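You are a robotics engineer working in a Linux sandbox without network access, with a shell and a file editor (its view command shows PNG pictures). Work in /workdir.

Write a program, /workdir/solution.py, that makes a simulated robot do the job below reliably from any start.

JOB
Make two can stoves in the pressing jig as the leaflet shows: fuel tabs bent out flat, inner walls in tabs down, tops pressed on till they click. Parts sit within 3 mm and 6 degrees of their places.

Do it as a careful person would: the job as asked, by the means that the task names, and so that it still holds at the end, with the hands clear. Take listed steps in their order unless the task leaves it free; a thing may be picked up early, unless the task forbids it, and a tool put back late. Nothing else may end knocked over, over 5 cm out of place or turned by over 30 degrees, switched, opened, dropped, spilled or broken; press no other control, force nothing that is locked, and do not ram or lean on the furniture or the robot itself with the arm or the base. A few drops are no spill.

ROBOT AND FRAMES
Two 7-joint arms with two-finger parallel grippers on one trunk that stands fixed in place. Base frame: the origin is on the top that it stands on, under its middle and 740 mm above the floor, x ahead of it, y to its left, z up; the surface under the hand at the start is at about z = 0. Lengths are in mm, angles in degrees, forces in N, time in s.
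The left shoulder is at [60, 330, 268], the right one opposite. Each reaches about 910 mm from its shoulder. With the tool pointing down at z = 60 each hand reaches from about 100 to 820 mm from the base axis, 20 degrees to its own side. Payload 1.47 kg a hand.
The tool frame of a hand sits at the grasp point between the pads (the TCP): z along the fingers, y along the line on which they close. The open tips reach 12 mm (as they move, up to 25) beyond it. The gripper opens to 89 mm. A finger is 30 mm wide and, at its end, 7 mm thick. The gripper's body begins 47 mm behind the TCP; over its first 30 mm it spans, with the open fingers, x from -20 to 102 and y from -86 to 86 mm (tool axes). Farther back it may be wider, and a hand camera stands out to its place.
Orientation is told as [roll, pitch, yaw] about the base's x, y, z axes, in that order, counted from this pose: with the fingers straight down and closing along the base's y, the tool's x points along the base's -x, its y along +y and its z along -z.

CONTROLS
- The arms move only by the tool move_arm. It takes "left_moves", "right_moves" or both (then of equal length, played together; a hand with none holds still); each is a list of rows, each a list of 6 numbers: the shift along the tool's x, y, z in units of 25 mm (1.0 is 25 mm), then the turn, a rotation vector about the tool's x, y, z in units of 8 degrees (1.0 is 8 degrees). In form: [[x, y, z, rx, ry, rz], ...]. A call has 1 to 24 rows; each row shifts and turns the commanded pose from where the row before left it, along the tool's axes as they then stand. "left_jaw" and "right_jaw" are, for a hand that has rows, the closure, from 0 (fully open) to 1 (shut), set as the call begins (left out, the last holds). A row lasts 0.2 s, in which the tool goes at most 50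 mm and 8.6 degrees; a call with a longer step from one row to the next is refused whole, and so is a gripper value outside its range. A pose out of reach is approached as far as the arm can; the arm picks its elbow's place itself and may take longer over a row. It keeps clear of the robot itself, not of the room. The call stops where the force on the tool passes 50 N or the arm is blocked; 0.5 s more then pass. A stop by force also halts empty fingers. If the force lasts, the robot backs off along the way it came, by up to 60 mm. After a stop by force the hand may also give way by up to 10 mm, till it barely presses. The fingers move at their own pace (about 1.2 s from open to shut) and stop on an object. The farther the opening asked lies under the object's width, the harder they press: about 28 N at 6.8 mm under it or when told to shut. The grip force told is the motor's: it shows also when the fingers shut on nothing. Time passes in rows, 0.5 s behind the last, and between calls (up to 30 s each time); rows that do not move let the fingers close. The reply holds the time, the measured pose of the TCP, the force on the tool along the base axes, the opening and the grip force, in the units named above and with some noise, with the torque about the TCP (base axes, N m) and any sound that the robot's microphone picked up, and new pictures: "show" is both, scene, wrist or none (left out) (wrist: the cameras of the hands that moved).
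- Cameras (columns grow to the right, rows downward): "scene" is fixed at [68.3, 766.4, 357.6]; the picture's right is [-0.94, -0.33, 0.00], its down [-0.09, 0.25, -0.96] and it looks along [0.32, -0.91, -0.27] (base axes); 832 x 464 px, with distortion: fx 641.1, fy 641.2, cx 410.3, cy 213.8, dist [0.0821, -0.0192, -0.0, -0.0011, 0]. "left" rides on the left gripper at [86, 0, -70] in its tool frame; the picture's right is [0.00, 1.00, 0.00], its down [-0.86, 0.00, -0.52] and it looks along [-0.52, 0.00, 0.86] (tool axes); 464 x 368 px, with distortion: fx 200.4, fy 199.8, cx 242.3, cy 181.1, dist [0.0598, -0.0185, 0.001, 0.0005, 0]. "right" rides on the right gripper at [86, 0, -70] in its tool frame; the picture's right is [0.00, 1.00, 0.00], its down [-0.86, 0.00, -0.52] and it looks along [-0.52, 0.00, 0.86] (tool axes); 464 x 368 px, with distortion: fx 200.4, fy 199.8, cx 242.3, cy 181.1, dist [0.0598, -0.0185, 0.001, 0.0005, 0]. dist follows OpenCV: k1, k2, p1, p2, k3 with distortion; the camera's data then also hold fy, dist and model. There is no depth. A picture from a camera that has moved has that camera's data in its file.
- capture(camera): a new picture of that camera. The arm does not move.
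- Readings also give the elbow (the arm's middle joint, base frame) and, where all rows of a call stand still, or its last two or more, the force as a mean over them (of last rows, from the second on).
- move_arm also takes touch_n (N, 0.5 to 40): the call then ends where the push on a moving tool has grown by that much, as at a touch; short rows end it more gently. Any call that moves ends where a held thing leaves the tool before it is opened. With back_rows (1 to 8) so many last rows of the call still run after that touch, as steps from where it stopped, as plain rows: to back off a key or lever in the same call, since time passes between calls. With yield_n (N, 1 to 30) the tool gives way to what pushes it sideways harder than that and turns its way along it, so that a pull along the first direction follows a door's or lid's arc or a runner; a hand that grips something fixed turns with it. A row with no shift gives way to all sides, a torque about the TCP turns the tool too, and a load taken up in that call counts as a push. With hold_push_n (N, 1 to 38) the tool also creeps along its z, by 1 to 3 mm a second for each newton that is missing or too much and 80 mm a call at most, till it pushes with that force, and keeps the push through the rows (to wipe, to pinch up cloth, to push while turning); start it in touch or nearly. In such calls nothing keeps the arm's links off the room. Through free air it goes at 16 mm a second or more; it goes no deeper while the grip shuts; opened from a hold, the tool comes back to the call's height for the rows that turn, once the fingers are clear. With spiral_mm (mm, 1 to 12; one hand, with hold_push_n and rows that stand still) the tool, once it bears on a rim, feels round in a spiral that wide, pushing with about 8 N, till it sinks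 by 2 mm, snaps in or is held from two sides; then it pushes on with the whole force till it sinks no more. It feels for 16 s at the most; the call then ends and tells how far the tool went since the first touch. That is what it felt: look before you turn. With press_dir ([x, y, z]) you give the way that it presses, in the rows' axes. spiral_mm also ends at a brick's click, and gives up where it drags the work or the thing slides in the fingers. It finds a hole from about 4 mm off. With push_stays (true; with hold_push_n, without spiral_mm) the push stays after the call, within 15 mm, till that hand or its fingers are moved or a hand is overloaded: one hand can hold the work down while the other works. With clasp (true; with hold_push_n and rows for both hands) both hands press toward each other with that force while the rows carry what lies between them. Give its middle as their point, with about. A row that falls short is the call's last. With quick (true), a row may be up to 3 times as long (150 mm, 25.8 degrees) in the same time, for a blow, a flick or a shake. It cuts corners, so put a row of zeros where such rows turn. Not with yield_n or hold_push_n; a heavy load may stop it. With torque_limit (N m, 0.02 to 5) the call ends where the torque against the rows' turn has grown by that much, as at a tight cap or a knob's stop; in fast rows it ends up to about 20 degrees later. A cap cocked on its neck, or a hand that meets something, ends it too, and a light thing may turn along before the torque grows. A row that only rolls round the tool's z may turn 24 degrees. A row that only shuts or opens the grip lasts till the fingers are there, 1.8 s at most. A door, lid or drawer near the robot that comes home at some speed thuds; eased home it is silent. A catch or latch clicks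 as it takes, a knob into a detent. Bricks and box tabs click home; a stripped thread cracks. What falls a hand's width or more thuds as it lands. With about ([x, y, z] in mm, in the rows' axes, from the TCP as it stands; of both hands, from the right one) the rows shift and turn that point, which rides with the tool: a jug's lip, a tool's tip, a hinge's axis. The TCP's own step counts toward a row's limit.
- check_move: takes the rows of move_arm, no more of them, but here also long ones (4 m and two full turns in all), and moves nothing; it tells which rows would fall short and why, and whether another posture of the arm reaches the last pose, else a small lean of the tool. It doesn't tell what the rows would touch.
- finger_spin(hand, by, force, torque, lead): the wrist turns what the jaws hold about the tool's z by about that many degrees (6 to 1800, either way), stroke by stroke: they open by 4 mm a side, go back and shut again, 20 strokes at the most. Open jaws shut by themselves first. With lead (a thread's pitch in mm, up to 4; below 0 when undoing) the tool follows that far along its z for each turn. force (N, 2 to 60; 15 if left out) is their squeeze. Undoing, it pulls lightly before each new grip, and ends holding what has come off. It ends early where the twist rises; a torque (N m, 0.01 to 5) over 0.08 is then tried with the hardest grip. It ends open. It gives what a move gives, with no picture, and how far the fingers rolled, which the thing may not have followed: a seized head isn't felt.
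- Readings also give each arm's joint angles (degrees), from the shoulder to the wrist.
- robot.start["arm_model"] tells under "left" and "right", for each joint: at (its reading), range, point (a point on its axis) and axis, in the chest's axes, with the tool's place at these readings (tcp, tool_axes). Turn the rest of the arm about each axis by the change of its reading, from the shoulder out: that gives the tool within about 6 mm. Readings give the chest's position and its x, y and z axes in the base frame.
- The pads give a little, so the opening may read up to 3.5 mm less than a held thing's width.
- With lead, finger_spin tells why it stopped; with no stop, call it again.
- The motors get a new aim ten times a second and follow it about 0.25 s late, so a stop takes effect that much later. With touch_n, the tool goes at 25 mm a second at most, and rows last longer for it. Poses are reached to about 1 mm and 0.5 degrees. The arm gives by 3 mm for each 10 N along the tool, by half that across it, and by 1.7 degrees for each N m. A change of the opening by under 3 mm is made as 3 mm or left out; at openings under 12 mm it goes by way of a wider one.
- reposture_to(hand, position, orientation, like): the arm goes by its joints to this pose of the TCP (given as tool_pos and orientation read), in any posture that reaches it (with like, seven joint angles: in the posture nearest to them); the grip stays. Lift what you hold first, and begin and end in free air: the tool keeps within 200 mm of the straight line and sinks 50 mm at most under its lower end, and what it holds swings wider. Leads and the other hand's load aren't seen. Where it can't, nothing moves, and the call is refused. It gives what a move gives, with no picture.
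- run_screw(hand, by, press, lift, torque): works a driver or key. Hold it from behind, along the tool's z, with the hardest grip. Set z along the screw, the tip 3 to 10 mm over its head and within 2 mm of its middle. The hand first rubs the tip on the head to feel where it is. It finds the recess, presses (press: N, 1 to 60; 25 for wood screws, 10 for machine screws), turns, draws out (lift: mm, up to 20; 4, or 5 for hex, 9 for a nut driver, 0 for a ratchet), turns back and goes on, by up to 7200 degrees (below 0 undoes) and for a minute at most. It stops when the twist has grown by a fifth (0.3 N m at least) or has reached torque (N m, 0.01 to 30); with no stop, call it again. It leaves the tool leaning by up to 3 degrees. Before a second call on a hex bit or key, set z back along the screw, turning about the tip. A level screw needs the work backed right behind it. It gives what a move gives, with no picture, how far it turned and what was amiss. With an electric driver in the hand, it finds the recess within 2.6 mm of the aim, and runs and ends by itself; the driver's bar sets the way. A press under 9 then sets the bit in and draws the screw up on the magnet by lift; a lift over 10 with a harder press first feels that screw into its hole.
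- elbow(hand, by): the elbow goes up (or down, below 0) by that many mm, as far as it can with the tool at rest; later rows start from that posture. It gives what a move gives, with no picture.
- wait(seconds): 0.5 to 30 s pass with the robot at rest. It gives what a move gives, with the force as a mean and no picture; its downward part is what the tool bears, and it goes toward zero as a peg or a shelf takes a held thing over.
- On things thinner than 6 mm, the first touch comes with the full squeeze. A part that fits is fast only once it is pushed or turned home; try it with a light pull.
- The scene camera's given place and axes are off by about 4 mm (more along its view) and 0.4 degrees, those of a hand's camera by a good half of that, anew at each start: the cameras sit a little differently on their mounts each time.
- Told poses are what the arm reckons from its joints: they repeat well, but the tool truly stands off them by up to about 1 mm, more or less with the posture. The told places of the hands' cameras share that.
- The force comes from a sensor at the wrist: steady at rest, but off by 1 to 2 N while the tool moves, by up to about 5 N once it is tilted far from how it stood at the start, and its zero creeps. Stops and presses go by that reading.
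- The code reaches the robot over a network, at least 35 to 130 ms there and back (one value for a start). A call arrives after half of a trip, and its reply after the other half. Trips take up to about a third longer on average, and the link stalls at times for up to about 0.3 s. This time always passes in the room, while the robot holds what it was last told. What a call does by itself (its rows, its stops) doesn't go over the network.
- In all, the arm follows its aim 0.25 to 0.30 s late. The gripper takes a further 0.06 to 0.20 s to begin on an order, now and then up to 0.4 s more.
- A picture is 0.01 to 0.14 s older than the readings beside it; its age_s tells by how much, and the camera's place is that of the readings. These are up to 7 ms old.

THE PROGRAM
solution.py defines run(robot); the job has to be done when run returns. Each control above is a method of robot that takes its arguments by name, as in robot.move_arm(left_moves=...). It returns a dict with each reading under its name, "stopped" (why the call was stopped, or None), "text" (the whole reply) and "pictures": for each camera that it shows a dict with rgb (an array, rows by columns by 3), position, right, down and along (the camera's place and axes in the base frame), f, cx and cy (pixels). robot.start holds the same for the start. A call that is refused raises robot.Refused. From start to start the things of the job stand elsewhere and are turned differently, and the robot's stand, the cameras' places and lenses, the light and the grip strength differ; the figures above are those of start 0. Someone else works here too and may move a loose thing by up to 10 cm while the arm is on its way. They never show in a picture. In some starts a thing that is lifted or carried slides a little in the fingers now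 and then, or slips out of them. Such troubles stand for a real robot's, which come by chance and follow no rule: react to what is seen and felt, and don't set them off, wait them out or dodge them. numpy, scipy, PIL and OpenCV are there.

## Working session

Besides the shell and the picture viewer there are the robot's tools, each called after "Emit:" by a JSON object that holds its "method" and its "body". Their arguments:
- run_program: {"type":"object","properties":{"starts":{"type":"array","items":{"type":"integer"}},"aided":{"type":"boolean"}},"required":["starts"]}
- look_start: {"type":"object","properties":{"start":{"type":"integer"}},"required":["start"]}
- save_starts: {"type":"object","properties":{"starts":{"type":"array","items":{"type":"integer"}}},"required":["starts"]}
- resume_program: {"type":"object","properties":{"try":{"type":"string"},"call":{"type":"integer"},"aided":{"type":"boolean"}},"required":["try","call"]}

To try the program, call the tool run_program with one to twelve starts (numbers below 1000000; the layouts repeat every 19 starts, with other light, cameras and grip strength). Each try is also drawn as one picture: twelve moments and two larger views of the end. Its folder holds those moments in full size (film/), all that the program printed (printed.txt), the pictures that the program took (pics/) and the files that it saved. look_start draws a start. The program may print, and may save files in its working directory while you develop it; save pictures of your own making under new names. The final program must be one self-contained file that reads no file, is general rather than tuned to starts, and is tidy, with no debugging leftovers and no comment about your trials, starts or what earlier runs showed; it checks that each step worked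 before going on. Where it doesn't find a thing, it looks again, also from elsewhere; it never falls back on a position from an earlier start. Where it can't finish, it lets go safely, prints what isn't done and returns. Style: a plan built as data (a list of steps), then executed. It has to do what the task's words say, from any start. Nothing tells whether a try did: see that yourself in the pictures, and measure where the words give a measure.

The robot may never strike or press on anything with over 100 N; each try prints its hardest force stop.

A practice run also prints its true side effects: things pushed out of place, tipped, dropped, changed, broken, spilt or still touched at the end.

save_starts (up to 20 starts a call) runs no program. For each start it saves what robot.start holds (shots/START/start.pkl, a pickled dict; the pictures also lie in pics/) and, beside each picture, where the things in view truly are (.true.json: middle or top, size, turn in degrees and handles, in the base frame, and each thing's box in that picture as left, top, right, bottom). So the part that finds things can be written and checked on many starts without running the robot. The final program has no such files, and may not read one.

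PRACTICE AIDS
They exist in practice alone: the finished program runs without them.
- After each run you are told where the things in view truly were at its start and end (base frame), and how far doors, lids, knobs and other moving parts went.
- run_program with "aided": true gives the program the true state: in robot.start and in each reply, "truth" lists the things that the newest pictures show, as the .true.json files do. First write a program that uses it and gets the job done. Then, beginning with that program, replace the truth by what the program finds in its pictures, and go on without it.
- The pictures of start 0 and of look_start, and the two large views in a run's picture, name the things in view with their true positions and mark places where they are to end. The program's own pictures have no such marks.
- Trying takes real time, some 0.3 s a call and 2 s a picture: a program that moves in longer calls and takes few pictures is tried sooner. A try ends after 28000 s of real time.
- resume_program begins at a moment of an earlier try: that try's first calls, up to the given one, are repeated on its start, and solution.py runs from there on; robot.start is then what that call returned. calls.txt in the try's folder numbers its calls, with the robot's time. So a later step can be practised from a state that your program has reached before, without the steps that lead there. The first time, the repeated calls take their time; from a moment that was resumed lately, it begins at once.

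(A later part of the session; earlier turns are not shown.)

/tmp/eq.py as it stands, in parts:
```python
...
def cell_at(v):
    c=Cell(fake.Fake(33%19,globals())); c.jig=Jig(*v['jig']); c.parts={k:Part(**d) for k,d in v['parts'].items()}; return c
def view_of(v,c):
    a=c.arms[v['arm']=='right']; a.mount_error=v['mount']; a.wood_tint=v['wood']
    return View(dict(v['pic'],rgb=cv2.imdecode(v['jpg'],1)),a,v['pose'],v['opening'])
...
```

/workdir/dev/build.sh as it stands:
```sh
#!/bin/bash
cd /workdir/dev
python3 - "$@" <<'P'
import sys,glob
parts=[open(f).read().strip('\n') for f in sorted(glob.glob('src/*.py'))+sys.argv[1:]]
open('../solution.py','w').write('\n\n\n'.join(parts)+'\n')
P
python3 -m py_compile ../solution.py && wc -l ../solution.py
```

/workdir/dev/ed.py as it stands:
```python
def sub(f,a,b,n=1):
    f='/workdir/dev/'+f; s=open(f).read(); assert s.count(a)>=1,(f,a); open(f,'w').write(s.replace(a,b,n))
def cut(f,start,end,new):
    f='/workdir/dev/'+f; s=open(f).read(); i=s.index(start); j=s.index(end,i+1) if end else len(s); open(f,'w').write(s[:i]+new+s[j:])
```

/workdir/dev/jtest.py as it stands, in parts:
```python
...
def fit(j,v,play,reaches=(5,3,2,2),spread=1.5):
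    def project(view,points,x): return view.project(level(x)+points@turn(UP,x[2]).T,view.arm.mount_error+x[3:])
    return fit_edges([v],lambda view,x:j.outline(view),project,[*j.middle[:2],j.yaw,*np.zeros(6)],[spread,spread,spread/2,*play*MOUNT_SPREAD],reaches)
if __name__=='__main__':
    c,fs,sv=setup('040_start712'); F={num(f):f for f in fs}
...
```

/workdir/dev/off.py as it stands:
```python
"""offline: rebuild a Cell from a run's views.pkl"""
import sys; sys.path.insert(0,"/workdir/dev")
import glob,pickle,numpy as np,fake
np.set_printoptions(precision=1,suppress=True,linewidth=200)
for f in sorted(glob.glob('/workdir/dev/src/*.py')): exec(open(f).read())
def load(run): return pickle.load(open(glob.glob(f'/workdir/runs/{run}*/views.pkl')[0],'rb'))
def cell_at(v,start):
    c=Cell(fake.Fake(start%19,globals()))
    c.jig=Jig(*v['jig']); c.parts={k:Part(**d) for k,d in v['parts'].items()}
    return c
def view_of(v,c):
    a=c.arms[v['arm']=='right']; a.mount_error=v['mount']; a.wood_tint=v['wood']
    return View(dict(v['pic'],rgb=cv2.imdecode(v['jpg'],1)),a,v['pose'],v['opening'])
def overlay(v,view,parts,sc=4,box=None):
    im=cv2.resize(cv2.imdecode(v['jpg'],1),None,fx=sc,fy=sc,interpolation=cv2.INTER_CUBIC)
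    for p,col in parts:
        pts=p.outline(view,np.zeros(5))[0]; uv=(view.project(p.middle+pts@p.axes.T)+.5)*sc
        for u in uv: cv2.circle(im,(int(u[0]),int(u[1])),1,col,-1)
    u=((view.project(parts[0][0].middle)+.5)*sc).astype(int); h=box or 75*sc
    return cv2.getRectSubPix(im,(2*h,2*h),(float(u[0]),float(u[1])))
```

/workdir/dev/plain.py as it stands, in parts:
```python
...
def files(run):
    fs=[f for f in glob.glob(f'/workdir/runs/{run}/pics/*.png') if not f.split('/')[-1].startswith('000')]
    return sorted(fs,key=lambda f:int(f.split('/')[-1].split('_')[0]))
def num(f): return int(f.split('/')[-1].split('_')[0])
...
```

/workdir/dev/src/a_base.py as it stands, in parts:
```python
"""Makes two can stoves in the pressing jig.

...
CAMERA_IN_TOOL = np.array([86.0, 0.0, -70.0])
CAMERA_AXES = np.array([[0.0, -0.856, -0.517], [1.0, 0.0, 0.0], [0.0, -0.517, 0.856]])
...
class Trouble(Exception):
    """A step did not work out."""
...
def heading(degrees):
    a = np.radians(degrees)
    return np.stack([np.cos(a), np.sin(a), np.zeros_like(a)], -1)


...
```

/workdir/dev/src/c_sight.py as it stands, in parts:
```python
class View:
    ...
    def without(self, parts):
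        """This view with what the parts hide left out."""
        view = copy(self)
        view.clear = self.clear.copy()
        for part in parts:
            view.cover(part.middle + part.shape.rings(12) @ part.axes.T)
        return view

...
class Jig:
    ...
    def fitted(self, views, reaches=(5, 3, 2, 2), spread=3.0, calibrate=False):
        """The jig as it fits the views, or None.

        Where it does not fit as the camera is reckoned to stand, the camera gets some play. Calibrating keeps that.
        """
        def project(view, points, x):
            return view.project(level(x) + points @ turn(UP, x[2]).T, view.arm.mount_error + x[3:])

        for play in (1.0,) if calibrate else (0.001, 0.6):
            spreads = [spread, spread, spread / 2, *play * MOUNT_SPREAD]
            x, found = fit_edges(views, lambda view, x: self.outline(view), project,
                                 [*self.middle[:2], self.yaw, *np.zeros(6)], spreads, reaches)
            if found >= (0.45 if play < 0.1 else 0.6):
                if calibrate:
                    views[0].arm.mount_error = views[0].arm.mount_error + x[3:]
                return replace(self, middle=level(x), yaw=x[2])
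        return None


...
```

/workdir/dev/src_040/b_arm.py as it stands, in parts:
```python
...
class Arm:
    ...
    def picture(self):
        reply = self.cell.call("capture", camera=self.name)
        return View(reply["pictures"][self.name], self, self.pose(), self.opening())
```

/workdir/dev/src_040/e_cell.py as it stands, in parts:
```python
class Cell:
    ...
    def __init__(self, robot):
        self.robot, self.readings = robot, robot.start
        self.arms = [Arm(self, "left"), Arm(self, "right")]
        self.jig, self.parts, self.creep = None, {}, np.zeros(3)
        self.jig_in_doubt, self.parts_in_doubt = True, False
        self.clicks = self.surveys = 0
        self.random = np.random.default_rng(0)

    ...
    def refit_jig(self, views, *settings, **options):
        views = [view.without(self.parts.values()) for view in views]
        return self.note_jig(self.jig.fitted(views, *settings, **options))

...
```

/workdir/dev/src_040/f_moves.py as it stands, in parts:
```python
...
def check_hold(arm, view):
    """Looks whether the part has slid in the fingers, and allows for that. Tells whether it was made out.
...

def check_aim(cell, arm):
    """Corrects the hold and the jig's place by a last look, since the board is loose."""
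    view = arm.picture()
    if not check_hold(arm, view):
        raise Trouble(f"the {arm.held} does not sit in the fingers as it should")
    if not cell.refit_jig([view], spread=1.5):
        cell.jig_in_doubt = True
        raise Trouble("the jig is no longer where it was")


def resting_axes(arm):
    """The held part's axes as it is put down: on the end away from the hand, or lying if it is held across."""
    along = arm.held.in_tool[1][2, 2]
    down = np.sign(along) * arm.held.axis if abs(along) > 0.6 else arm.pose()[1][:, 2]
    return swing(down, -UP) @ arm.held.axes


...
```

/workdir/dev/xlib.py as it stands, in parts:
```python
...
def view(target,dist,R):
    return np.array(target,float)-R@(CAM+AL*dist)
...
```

```bash
cd /workdir/dev; nproc; cat > jtest2.py <<'EOF'
import os; os.environ['OMP_NUM_THREADS']=os.environ['OPENBLAS_NUM_THREADS']='1'
from jtest import *
cv2.setNumThreads(1)
def one(path):
    start=int(path.split('start')[1].split('/')[0]); V=pickle.load(open(path,'rb')); rng=np.random.default_rng(start); out=[]
    for v in V:
        if not v.get('held') or not v['jig']: continue
        col,kind=v['held'].split(); t=v['truth'].get('pressing jig')
        if t is None or np.any(np.abs(v['pose'][0][:2]-v['jig'][0][:2])>(110,100)): continue
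        c=cell_at(v,start); view=view_of(v,c); tr=np.array(t['centre'])[:2]; m0=view.arm.mount_error.copy()
        masked=view.without(c.parts.values())
        def trial(name,j,dm):
            view.arm.mount_error=m0+dm
            xs,fs_=fit(j,masked,.001); xl,fl=fit(j,masked,.6)
            out.append((name,kind,fs_,fl,*(xs[:2]-tr),*(xl[:2]-tr)))
        trial('plain',c.jig,0)
        trial('mount',c.jig,rng.standard_normal(6)*[1.2,1.2,1.2,.25,.25,.25])
        for d in (4,7,12,30): trial(f'moved{d}',replace(c.jig,middle=c.jig.middle+d*heading(rng.uniform(0,360))),0)
    return out
if __name__=='__main__':
    paths=sorted(glob.glob('/workdir/runs/03[458]_*/views.pkl'))
    with Pool(os.cpu_count()) as p: R=sum(p.map(one,paths,1),[])
    pickle.dump(R,open('jtest2.pkl','wb'))
    for name in ('plain','mount','moved4','moved7','moved12','moved30'):
        for bend in (True,False):
            A=np.array([r[2:] for r in R if r[0]==name and (r[1]=='wall')==bend]); s=A[:,0]>=.45; l=~s&(A[:,1]>=.6)
            def e(E): return 'none' if not len(E) else f"|dx| p50/p95/max {np.percentile(np.abs(E[:,0]),[50,95,100])} |dy| {np.percentile(np.abs(E[:,1]),[50,95,100])}"
            print(name,'wall ' if bend else 'other',len(A),'strict',s.sum(),e(A[s,2:4]),'| by play',l.sum(),e(A[l,4:6]),'| refused',(~s&~l).sum())
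            if name=='plain': print('     strict found pct',np.percentile(A[:,0],[0,1,5,50]),'loose',np.percentile(A[:,1],[0,1,5,50]))
EOF
time python3 jtest2.py
```

```text
2
plain wall  251 strict 251 |dx| p50/p95/max [0.61 1.62 2.39] |dy| [0.48 1.37 3.24] | by play 0 none | refused 0
     strict found pct [0.75 0.77 0.83 0.93] loose [0.84 0.85 0.87 0.94]
plain other 102 strict 102 |dx| p50/p95/max [0.44 1.25 1.72] |dy| [0.43 1.08 2.03] | by play 0 none | refused 0
     strict found pct [0.73 0.76 0.83 0.98] loose [0.76 0.79 0.86 0.98]
mount wall  251 strict 242 |dx| p50/p95/max [1.19 3.11 4.96] |dy| [0.77 2.34 6.17] | by play 9 |dx| p50/p95/max [1.3  3.04 3.53] |dy| [0.74 2.99 4.19] | refused 0
mount other 102 strict 102 |dx| p50/p95/max [1.2  3.25 4.26] |dy| [0.94 2.47 2.99] | by play 0 none | refused 0
moved4 wall  251 strict 250 |dx| p50/p95/max [0.64 1.89 2.78] |dy| [1.02 4.18 6.58] | by play 0 none | refused 1
moved4 other 102 strict 101 |dx| p50/p95/max [0.44 1.27 1.68] |dy| [0.4  1.27 3.8 ] | by play 0 none | refused 1
moved7 wall  251 strict 234 |dx| p50/p95/max [0.62 1.91 3.  ] |dy| [3.7 7.5 8.7] | by play 5 |dx| p50/p95/max [5.71 6.58 6.78] |dy| [0.87 3.02 3.29] | refused 12
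moved7 other 102 strict 86 |dx| p50/p95/max [0.51 3.73 8.4 ] |dy| [0.7 7.1 7.8] | by play 3 |dx| p50/p95/max [3.58 4.28 4.36] |dy| [0.3  1.7  1.86] | refused 13
moved12 wall  251 strict 143 |dx| p50/p95/max [ 0.62  1.86 17.86] |dy| [10.17 12.61 13.12] | by play 10 |dx| p50/p95/max [ 8.55 10.06 10.32] |dy| [5.88 8.82 8.9 ] | refused 98
moved12 other 102 strict 37 |dx| p50/p95/max [0.6  1.57 2.2 ] |dy| [11.13 12.51 12.83] | by play 2 |dx| p50/p95/max [5.31 5.8  5.86] |dy| [8.48 8.88 8.92] | refused 63
moved30 wall  251 strict 31 |dx| p50/p95/max [0.92 2.16 2.56] |dy| [29.86 31.86 33.24] | by play 0 none | refused 220
moved30 other 102 strict 7 |dx| p50/p95/max [0.48 1.35 1.56] |dy| [29.58 30.74 30.97] | by play 0 none | refused 95
real	0m33.023s
user	0m57.292s
sys	0m1.284s
```

```bash
cd /workdir/dev; python3 - <<'EOF'
import pickle,numpy as np
np.set_printoptions(precision=2,suppress=True,linewidth=200)
R=pickle.load(open('jtest2.pkl','rb'))
for name in ('mount','moved7','moved12'):
    A=np.array([r[2:] for r in R if r[0]==name]); l=(A[:,0]<.45)&(A[:,1]>=.6); print(name,np.sort(A[l,1]))
EOF
grep -n "refit_jig\|\.fitted" src/*.py
```

```text
mount [0.87 0.88 0.94 0.94 0.96 0.96 0.96 0.97 0.99]
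moved7 [0.64 0.66 0.79 0.82 0.9  0.91 0.95 0.99]
moved12 [0.6  0.61 0.63 0.64 0.65 0.66 0.66 0.69 0.7  0.7  0.74 0.76]
src/e_cell.py:95:            if len(own) < 3 or not self.refit_jig(own, (12, 8, 5, 3, 2, 2, 2), 10, calibrate=True):
src/e_cell.py:99:    def refit_jig(self, views, *settings, **options):
src/e_cell.py:101:        return self.note_jig(self.jig.fitted(views, *settings, **options))
src/e_cell.py:169:            self.refit_jig(views)
src/f_moves.py:149:    if not cell.refit_jig([view], spread=1.5):
```

```bash
cd /workdir/dev; python3 - <<'EOF'
from ed import *
sub('src/c_sight.py','for play in (1.0,) if calibrate else (0.001, 0.6):','for play, least in [(1.0, 0.6)] if calibrate else [(0.001, 0.45), (0.6, 0.8)]:')
sub('src/c_sight.py','if found >= (0.45 if play < 0.1 else 0.6):','if found >= least:')
cut('src/f_moves.py','def check_aim','def resting_axes','''def check_aim(cell, arm):
    """Corrects the hold and the jig's place by a last look, since the board is loose.

    A look that does not fit has the jig found anew. The next look does not overrule that.
    """
    view = arm.picture()
    if not check_hold(arm, view):
        raise Trouble(f"the {arm.held} does not sit in the fingers as it should")
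    fits = cell.refit_jig([view], spread=1.5)
    cell.jig_in_doubt = cell.jig_was_doubted = not (fits or cell.jig_was_doubted)
    if cell.jig_in_doubt:
        raise Trouble("the jig does not show where it was")


''')
sub('src/e_cell.py','self.jig_in_doubt, self.parts_in_doubt = True, False','self.jig_in_doubt, self.jig_was_doubted, self.parts_in_doubt = True, False, False')
EOF
diff -r src_040 src; ./build.sh hooks.py
```

```text
diff -r src_040/a_base.py src/a_base.py
38a39
> MOUNT_SPREAD = np.array([2.5, 2.5, 2.5, 0.4, 0.4, 0.4])
diff -r src_040/c_sight.py src/c_sight.py
175c175,178
<         """The jig as it fits the views, or None. If asked, the error in their camera's mount is fitted too."""
---
>         """The jig as it fits the views, or None.
> 
>         Where it does not fit as the camera is reckoned to stand, the camera gets some play. Calibrating keeps that.
>         """
177c180
<             return view.project(level(x) + points @ turn(UP, x[2]).T, x[3:] if calibrate else None)
---
>             return view.project(level(x) + points @ turn(UP, x[2]).T, view.arm.mount_error + x[3:])
179,187c182,190
<         start, spreads = [*self.middle[:2], self.yaw], [spread, spread, spread / 2]
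<         if calibrate:
<             start, spreads = [*start, *views[0].arm.mount_error], spreads + [2.5] * 3 + [0.4] * 3
<         x, found = fit_edges(views, lambda view, x: self.outline(view), project, start, spreads, reaches)
<         if found < (0.6 if calibrate else 0.45):
<             return None
<         if calibrate:
<             views[0].arm.mount_error = x[3:]
<         return replace(self, middle=level(x), yaw=x[2])
---
>         for play, least in [(1.0, 0.6)] if calibrate else [(0.001, 0.45), (0.6, 0.8)]:
>             spreads = [spread, spread, spread / 2, *play * MOUNT_SPREAD]
>             x, found = fit_edges(views, lambda view, x: self.outline(view), project,
>                                  [*self.middle[:2], self.yaw, *np.zeros(6)], spreads, reaches)
>             if found >= least:
>                 if calibrate:
>                     views[0].arm.mount_error = views[0].arm.mount_error + x[3:]
>                 return replace(self, middle=level(x), yaw=x[2])
>         return None
diff -r src_040/e_cell.py src/e_cell.py
8c8
<         self.jig_in_doubt, self.parts_in_doubt = True, False
---
>         self.jig_in_doubt, self.jig_was_doubted, self.parts_in_doubt = True, False, False
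diff -r src_040/f_moves.py src/f_moves.py
145c145,148
<     """Corrects the hold and the jig's place by a last look, since the board is loose."""
---
>     """Corrects the hold and the jig's place by a last look, since the board is loose.
> 
>     A look that does not fit has the jig found anew. The next look does not overrule that.
>     """
149,151c152,155
<     if not cell.refit_jig([view], spread=1.5):
<         cell.jig_in_doubt = True
<         raise Trouble("the jig is no longer where it was")
---
>     fits = cell.refit_jig([view], spread=1.5)
>     cell.jig_in_doubt = cell.jig_was_doubted = not (fits or cell.jig_was_doubted)
>     if cell.jig_in_doubt:
>         raise Trouble("the jig does not show where it was")
1883 ../solution.py
```

Emit:
{"method": "run_program", "body": {"starts": [712,718], "aided": true}}

```text
start 712: the program ran to its end; ended at 1869 s after 1376 calls; force stops 0; side effects: none; picture: runs/041_start712/film.png
truly, at the start (base frame, mm): green can bottom middle [358.0, -245.0, 23.0], turned -157.0 degrees; green inner wall middle [221.0, 149.0, 27.0], turned 107.0 degrees; yellow can bottom middle [442.0, -77.0, 23.0], turned 159.0 degrees; yellow inner wall middle [192.0, -262.0, 27.0], turned 179.0 degrees; green can top middle [317.0, 219.0, 27.0], turned 41.0 degrees; yellow can top middle [335.0, -355.0, 27.0], turned -90.0 degrees; two dot green fuel tab middle [243.0, 152.0, 42.0], turned to 25.0 degrees (shut 0.0, open 90.0); pressing jig middle [335.0, -55.0, 24.0], turned -90.0 degrees; one dot yellow fuel tab middle [209.0, -276.0, 42.0], turned to 25.0 degrees (shut 0.0, open 90.0); stove making board middle [335.0, -55.0, 15.0], turned -90.0 degrees; stove leaflet middle [609.0, -42.0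, 133.0], turned -90.0 degrees
truly, at the end (base frame, mm): green can bottom middle [321.0, 12.0, 43.0], turned -140.0 degrees; yellow can bottom middle [323.0, -120.0, 43.0], turned 172.0 degrees; yellow inner wall middle [323.0, -120.0, 48.0], turned 35.0 degrees; green can top middle [321.0, 12.0, 57.0], turned 10.0 degrees; yellow can top middle [323.0, -120.0, 57.0], turned -15.0 degrees; green camp t-shirt middle [596.0, -485.0, 35.0], its own corners (two of the hem, then the upper outer ends) [[677.0, -490.0, 2.0], [601.0, -508.0, 1.0], [580.0, -386.0, 1.0], [657.0, -558.0, 3.0]], the middle of its top edge [504.0, -433.0, 2.0], 17% lying open; checked dish towel middle [636.0, 402.0, 24.0], its own corners [[645.0, 270.0, 1.0], [587.0, 369.0, 1.0], [707.0, 518.0, 1.0], [689.0, 361.0, 14.0]], 19% lying open; cooker leaflet middle [529.0, 855.0, 243.0], turned -90.0 degrees
truly, parts that move: two dot green fuel tab turns from 0 (shut) to 90 (open) degrees: 25 at the start, 25 to 87.1 on the way, 87.1 at the end; one dot yellow fuel tab turns from 0 (shut) to 90 (open) degrees: 25 at the start, 25 to 92.5 on the way, 92.5 at the end; one dot green fuel tab turns from 0 (shut) to 90 (open) degrees: 25 at the start, 25 to 87.5 on the way, 87.5 at the end; three dot green fuel tab turns from 0 (shut) to 90 (open) degrees: 25 at the start, 25 to 88.6 on the way, 88.6 at the end; two dot yellow fuel tab turns from 0 (shut) to 90 (open) degrees: 25 at the start, 25 to 88.6 on the way, 88.6 at the end; three dot yellow fuel tab turns from 0 (shut) to 90 (open) degrees: 25 at the start, 25 to 88.1 on the way, 88.1 at the end

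start 718: the program ran to its end; ended at 1806 s after 1353 calls; force stops 0; side effects: none; picture: runs/041_start718/film.png
truly, at the start (base frame, mm): green can bottom middle [358.0, -234.0, 23.0], turned -59.0 degrees; green inner wall middle [203.0, 120.0, 27.0], turned -29.0 degrees; yellow can bottom middle [340.0, 142.0, 23.0], turned 104.0 degrees; yellow inner wall middle [222.0, -242.0, 27.0], turned -144.0 degrees; green can top middle [353.0, 334.0, 23.0], turned 79.0 degrees; yellow can top middle [335.0, -355.0, 27.0], turned -90.0 degrees; stove leaflet middle [604.0, -82.0, 133.0], turned -91.0 degrees; pressing jig middle [335.0, -55.0, 24.0], turned -90.0 degrees; stove making board middle [335.0, -55.0, 15.0], turned -90.0 degrees; two dot green fuel tab middle [190.0, 103.0, 42.0], turned to 25.0 degrees (shut 0.0, open 90.0)
truly, at the end (base frame, mm): green can bottom middle [322.0, 10.0, 43.0], turned -61.0 degrees; yellow can bottom middle [322.0, -121.0, 43.0], turned 44.0 degrees; yellow inner wall middle [323.0, -121.0, 48.0], turned -69.0 degrees; green can top middle [322.0, 10.0, 57.0], turned 3.0 degrees; yellow can top middle [322.0, -121.0, 57.0], turned -16.0 degrees; green camp t-shirt middle [596.0, -485.0, 35.0], its own corners (two of the hem, then the upper outer ends) [[677.0, -490.0, 2.0], [601.0, -508.0, 1.0], [580.0, -386.0, 1.0], [657.0, -558.0, 3.0]], the middle of its top edge [504.0, -433.0, 2.0], 17% lying open; checked dish towel middle [636.0, 402.0, 24.0], its own corners [[645.0, 270.0, 1.0], [587.0, 369.0, 1.0], [707.0, 518.0, 1.0], [689.0, 361.0, 14.0]], 19% lying open; cooker leaflet middle [529.0, 855.0, 243.0], turned -90.0 degrees
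truly, parts that move: two dot green fuel tab turns from 0 (shut) to 90 (open) degrees: 25 at the start, 25 to 92 on the way, 92 at the end; one dot green fuel tab turns from 0 (shut) to 90 (open) degrees: 25 at the start, 25 to 87.6 on the way, 87.6 at the end; three dot yellow fuel tab turns from 0 (shut) to 90 (open) degrees: 25 at the start, 25 to 92.3 on the way, 92.3 at the end; two dot yellow fuel tab turns from 0 (shut) to 90 (open) degrees: 25 at the start, 25 to 88.6 on the way, 88.6 at the end; three dot green fuel tab turns from 0 (shut) to 90 (open) degrees: 25 at the start, 25 to 92 on the way, 92 at the end; one dot yellow fuel tab turns from 0 (shut) to 90 (open) degrees: 25 at the start, 25 to 88.4 on the way, 88.4 at the end
```

```bash
cd /workdir/runs; grep -E " jig |HEARD|STOP|measure" 041_start712/log.txt | cut -c1-170 | head -60; echo; grep -o "found [0-9.]*" 041_start712/log.txt | awk '{print $2}' | sort -n | head -20 | tr '\n' ' '; echo; python3 - <<'EOF'
import re,glob,json
# where did 040/718's extra calls go: gaps between captures
for r in ('040_start718','041_start718'):
    L=[l.split() for l in open(f'/workdir/runs/{r}/calls.txt') if l[0].isdigit()]
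    caps=[int(l[0]) for l in L if l[3]=='capture']
    print(r,[(a,b-a) for a,b in zip(caps,caps[1:]) if b-a>14])
EOF
```

```text
[0] ===== find the jig and the parts 0.0
[37] jig True 4 right shift [-1.8 -2.8] err [-0.8  0.2] yaw 0.02 [-0.3  0.3 -0.4 -0.  -0.   0. ]
[54] jig True 4 left shift [1.  0.4] err [0.2 0.5] yaw -0.14 [ 2.8 -0.8 -1.  -0.  -0.6  0.1]
[168] measure True green bottom at [ 357.5 -245.3   22.4] tilt 0.0 | err [-0.5 -0.3 -0.6] true tilt 0
[180] jig True 1 right shift [-0.8 -0.9] err [-0.6 -0.4] yaw -0.00 [0. 0. 0.]
[212] jig True 3 right shift [-0.1  0.5] err [-0.7  0.1] yaw 0.05 [-0.8 -0.9  0. ]
[212] measure True green bottom at [334.8   9.6  42.3] tilt 0.5 | err [-1.2 -0.4 -0.7] true tilt 0
[224] measure False yellow bottom at [440.6 -77.2  22.4] tilt 0.0 | err [ 11.6 -28.2  -0.6] true tilt 0
[275] jig True 1 right shift [0.  0.8] err [-0.7  0.9] yaw 0.03 [-0.9 -0.4  0. ]
[307] jig True 3 right shift [-0.1 -0.7] err [-0.8  0.2] yaw 0.02 [-0.9  0.4  0. ]
[307] measure True yellow bottom at [ 334.5 -119.2   42.1] tilt 0.6 | err [-0.5 -0.2 -0.9] true tilt 0
[319] measure True green wall at [220.3 149.   26.7] tilt 0.0 | err [-0.7  0.  -0.3] true tilt 0 az err -1 tabs [25.0, 25.0, 25.0]
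[368] measure True green wall at [393.2 146.1  25.9] tilt 180.0 | err [ 0.2  0.1 -1.1] true tilt 180 az err 0 tabs [25.0, 25.0, 25.0]
[382] jig True 1 left shift [0.5 0.1] err [-0.2  0.3] yaw -0.15 [-1.  -0.4  0. ]
[466] measure True green wall at [396.  145.6  25.7] tilt 180.0 | err [ 0.  -0.4 -1.3] true tilt 180 az err 0 tabs [25.0, 88.6, 25.0]
[480] jig True 1 left shift [-1.3  2. ] err [0.5 2.2] yaw -0.17 [-0.4 -0.3  0. ]
[566] measure True green wall at [395.8 146.8  26.6] tilt 180.0 | err [ 0.8  0.8 -0.4] true tilt 180 az err 0 tabs [87.5, 88.6, 25.0]
[580] jig True 1 left shift [-2.4  0.7] err [0.1 3. ] yaw 0.12 [-1.7  1.7  0. ]
[669] measure True green wall at [392.3 148.   27.2] tilt 180.0 | err [0.3 1.  0.2] true tilt 180 az err 3 tabs [87.5, 88.6, 87.1]
[683] measure True yellow wall at [ 191.2 -262.3   26.5] tilt 0.0 | err [-0.8 -0.3 -0.5] true tilt 0 az err -1 tabs [25.0, 25.0, 25.0]
[727] measure True yellow wall at [399.4 279.3  25.7] tilt 180.0 | err [ 0.4  0.3 -1.3] true tilt 180 az err 1 tabs [25.0, 25.0, 25.0]
[739] jig True 1 left shift [-0.7 -0.8] err [1.4 2.1] yaw -0.10 [-4.1  2.4  0. ]
[820] measure True yellow wall at [401.9 277.7  25.6] tilt 180.0 | err [-0.1  0.7 -1.4] true tilt 180 az err 0 tabs [25.0, 88.1, 25.0]
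[833] jig True 1 left shift [-2.9  1. ] err [0.5 2.1] yaw 0.31 [-4.8  1.6  0. ]
[921] measure True yellow wall at [397.4 279.3  26. ] tilt 180.0 | err [ 0.4  0.3 -1. ] true tilt 180 az err 1 tabs [92.5, 88.1, 25.0]
[933] jig True 1 left shift [-2.8  0.4] err [0.7 2.6] yaw 0.78 [-7.7  2.6  0. ]
[1017] measure True yellow wall at [390.4 279.6  26.6] tilt 180.0 | err [-0.6  0.6 -0.4] true tilt 180 az err 0 tabs [92.5, 88.1, 88.6]
[1030] jig True 3 left shift [-2.  -2.4] err [-0.3  0.2] yaw 0.51 [-10.5   3.1   0. ]
[1030] measure True green bottom at [322.9  10.8  42.3] tilt 0.1 | err [-0.1  0.8 -0.7] true tilt 0
[1042] measure True green wall at [392.1 147.6  26.4] tilt 180.0 | err [ 1.1  0.6 -0.6] true tilt 180 az err -0 tabs [87.5, 88.6, 87.1]
[1054] jig True 1 left shift [ 1.1 -1.8] err [ 0.9 -1.7] yaw 0.39 [-12.5   0.6   0. ]
[1087] jig True 3 left shift [-1.2  1.5] err [-0.3 -0.2] yaw 0.50 [-11.3  -1.2   0. ]
[1087] measure True green wall at [323.5  10.3  47.6] tilt 178.5 | err [ 0.5  0.3 -0.4] true tilt 180 az err -1 tabs [87.5, 88.6, 87.1]
[1099] jig True 3 left shift [ 0.3 -0.4] err [-0.  -0.6] yaw 0.98 [-12.5   0.3   0. ]
[1099] measure True yellow bottom at [ 325.  -119.8   43.2] tilt 1.6 | err [ 1.  -1.8  0.2] true tilt 0
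[1112] measure True yellow wall at [391.5 279.3  25.7] tilt 180.0 | err [ 0.5  0.3 -1.3] true tilt 180 az err 0 tabs [92.5, 88.1, 88.6]
[1124] jig True 1 left shift [-1.  -0.8] err [-1.  -1.3] yaw 0.43 [-12.2  -0.1   0. ]
[1158] jig True 3 left shift [0.8 0.5] err [-0.3 -0.8] yaw 0.77 [-13.2  -0.9   0. ]
[1158] measure True yellow wall at [ 323.2 -120.7   47. ] tilt 178.9 | err [-0.8 -0.7 -1. ] true tilt 180 az err 1 tabs [92.5, 88.1, 88.6]
[1170] jig True 3 left shift [-0.   0.6] err [-0.3 -0.2] yaw 0.57 [-12.5  -0.3   0. ]
[1170] measure True green wall at [323.8  10.1  47.7] tilt 178.6 | err [ 0.8  0.1 -0.3] true tilt 180 az err -1 tabs [87.5, 88.6, 87.1]
[1182] measure True green top at [316.9 219.   25.4] tilt 0.0 | err [-0.1 -0.  -1.6] true tilt 0
[1196] jig True 1 left shift [-1.1 -1.2] err [-1.4 -1.4] yaw 0.36 [-12.5   0.3   0. ]
[1227] jig True 3 left shift [0.8 0.4] err [-0.6 -1. ] yaw 0.64 [-13.6  -0.9   0. ]
[1227] measure True green top at [321.9   9.6  57.2] tilt 1.3 | err [ 0.9 -0.4 -0.8] true tilt 0
[1248] HEARD snap
[1266] jig True 3 left shift [0.2 0.6] err [-0.4 -0.5] yaw 0.53 [-12.8  -0.6   0. ]
[1266] measure True green top at [321.3  11.1  56. ] tilt 0.7 | err [ 0.3  0.1 -1. ] true tilt 0
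[1278] jig True 3 left shift [ 0.1 -0.7] err [-0.2 -1.1] yaw 0.74 [-12.6   0.    0. ]
[1278] measure True yellow wall at [ 323.2 -121.1   47. ] tilt 178.7 | err [-0.8 -0.1 -1. ] true tilt 180 az err 1 tabs [92.5, 88.1, 88.6]
[1292] measure True yellow top at [ 334.1 -355.5   26.7] tilt 0.0 | err [-0.9 -0.5 -0.3] true tilt 0
[1304] jig True 1 right shift [-0.5  0.6] err [-0.7 -0.5] yaw 0.71 [-12.4  -0.7   0. ]
[1338] jig True 3 right shift [-0.1  0.2] err [-0.8 -0.3] yaw 0.66 [-12.9  -0.    0. ]
[1338] measure True yellow top at [ 323.2 -119.8   58. ] tilt 0.5 | err [-0.8  0.2 -0. ] true tilt 0
[1358] HEARD snap
[1375] jig True 3 right shift [-0.  0.] err [-0.9 -0.3] yaw 0.75 [-13.    0.2   0. ]
[1375] measure True yellow top at [ 322.1 -120.    56.3] tilt 0.6 | err [-0.9  0.  -0.7] true tilt 0

0.13 0.23 0.25 0.33 0.34 0.34 0.35 0.37 0.37 0.47 0.49 0.49 0.51 0.53 0.53 0.56 0.56 0.56 0.56 0.57 
040_start718 [(178, 23), (209, 20), (326, 25), (375, 22), (397, 16), (435, 62), (533, 68), (637, 67), (742, 21), (796, 61), (893, 74), (1001, 57), (1058, 15), (1120, 30), (1199, 26), (1271, 24), (1303, 34), (1385, 22), (1415, 28)]
041_start718 [(178, 25), (237, 24), (285, 22), (342, 70), (412, 16), (448, 71), (519, 15), (556, 57), (650, 19), (704, 60), (764, 16), (800, 70), (904, 60), (964, 16), (1026, 29), (1103, 29), (1178, 22), (1208, 34), (1288, 24), (1320, 24)]
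```

```bash
cd /workdir/dev; cat > w718.py <<'EOF'
from plain import *
fs=files('040_start718'); L=[l.split() for l in open('/workdir/runs/040_start718/calls.txt') if l[0].isdigit()]
caps=[int(l[0]) for l in L if l[3]=='capture']
out=[]
for f,n in zip(fs,caps):
    if n<170 or n>830: continue
    d=json.load(open(f[:-3]+'json')); ax=np.array([d['right'],d['down'],d['along']]).T; R=ax@np.linalg.inv(CAMERA_AXES); p=np.array(d['position'])-R@CAMERA_IN_TOOL
    out.append(f"{n}/{num(f)}{f.split('_')[-1][0]}({p[0]:.0f},{p[1]:.0f},{p[2]:.0f})")
print(' '.join(out))
EOF
python3 w718.py
```

```text
170/201r(357,-234,94) 178/210r(334,10,113) 201/234r(344,121,83) 205/239r(242,-54,83) 209/243r(224,1,84) 229/265l(412,89,82) 233/269l(286,112,81) 237/273l(362,-97,82) 241/277l(450,260,77) 245/282l(301,427,76) 249/286l(371,439,76) 254/291r(448,-400,80) 258/295r(245,-436,80) 262/300r(310,-474,81) 266/304r(404,40,77) 270/308r(455,180,77) 274/312r(227,96,77) 278/317r(315,74,81) 282/321r(186,-0,81) 286/325r(228,238,81) 290/329r(317,-167,81) 294/334r(208,-347,76) 298/338r(312,-323,81) 302/342r(323,21,77) 306/346r(455,179,77) 310/350r(321,246,76) 316/357l(340,143,94) 326/367l(335,-119,113) 351/394l(415,-41,80) 355/398l(257,-41,80) 359/402l(400,-211,80) 363/406l(267,17,81) 367/410l(267,224,81) 371/414l(315,166,81) 375/419l(221,118,96) 397/442r(395,-265,73) 413/459r(412,-385,81) 417/463r(305,-346,81) 421/467r(476,-209,65) 425/471r(395,-265,96) 435/482r(422,-53,106) 497/546r(394,-265,71) 511/560r(451,-159,81) 515/565r(303,-184,81) 519/569r(475,-333,80) 523/573r(393,-265,96) 533/583r(423,-57,108) 601/653r(391,-267,72) 615/668r(449,-373,81) 619/672r(335,-373,81) 623/676r(473,-210,65) 627/680r(392,-265,96) 637/690r(421,-54,107) 704/759r(388,-266,70) 718/773r(444,-160,82) 722/777r(298,-185,81) 726/781r(469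,-334,80) 730/786r(326,-196,81) 734/790r(239,-123,81) 738/794r(201,-346,76) 742/798r(239,-243,92) 763/820l(393,154,73) 776/833l(401,250,66) 780/837l(336,261,82) 784/841l(475,98,65) 788/845l(394,154,96) 796/854l(420,-56,107)
```

```bash
cd /workdir/dev && ./build.sh && awk 'length>120' ../solution.py | wc -l; grep -n -i -E "truth|open\(|pickle|\.json|imread|imwrite|inject|hook|DEV" ../solution.py; python3 -c "import ast;ast.parse(open('/workdir/solution.py').read())" && cp ../solution.py solution_042.py && cp -r src src_042
```

```text
1780 ../solution.py
0
```

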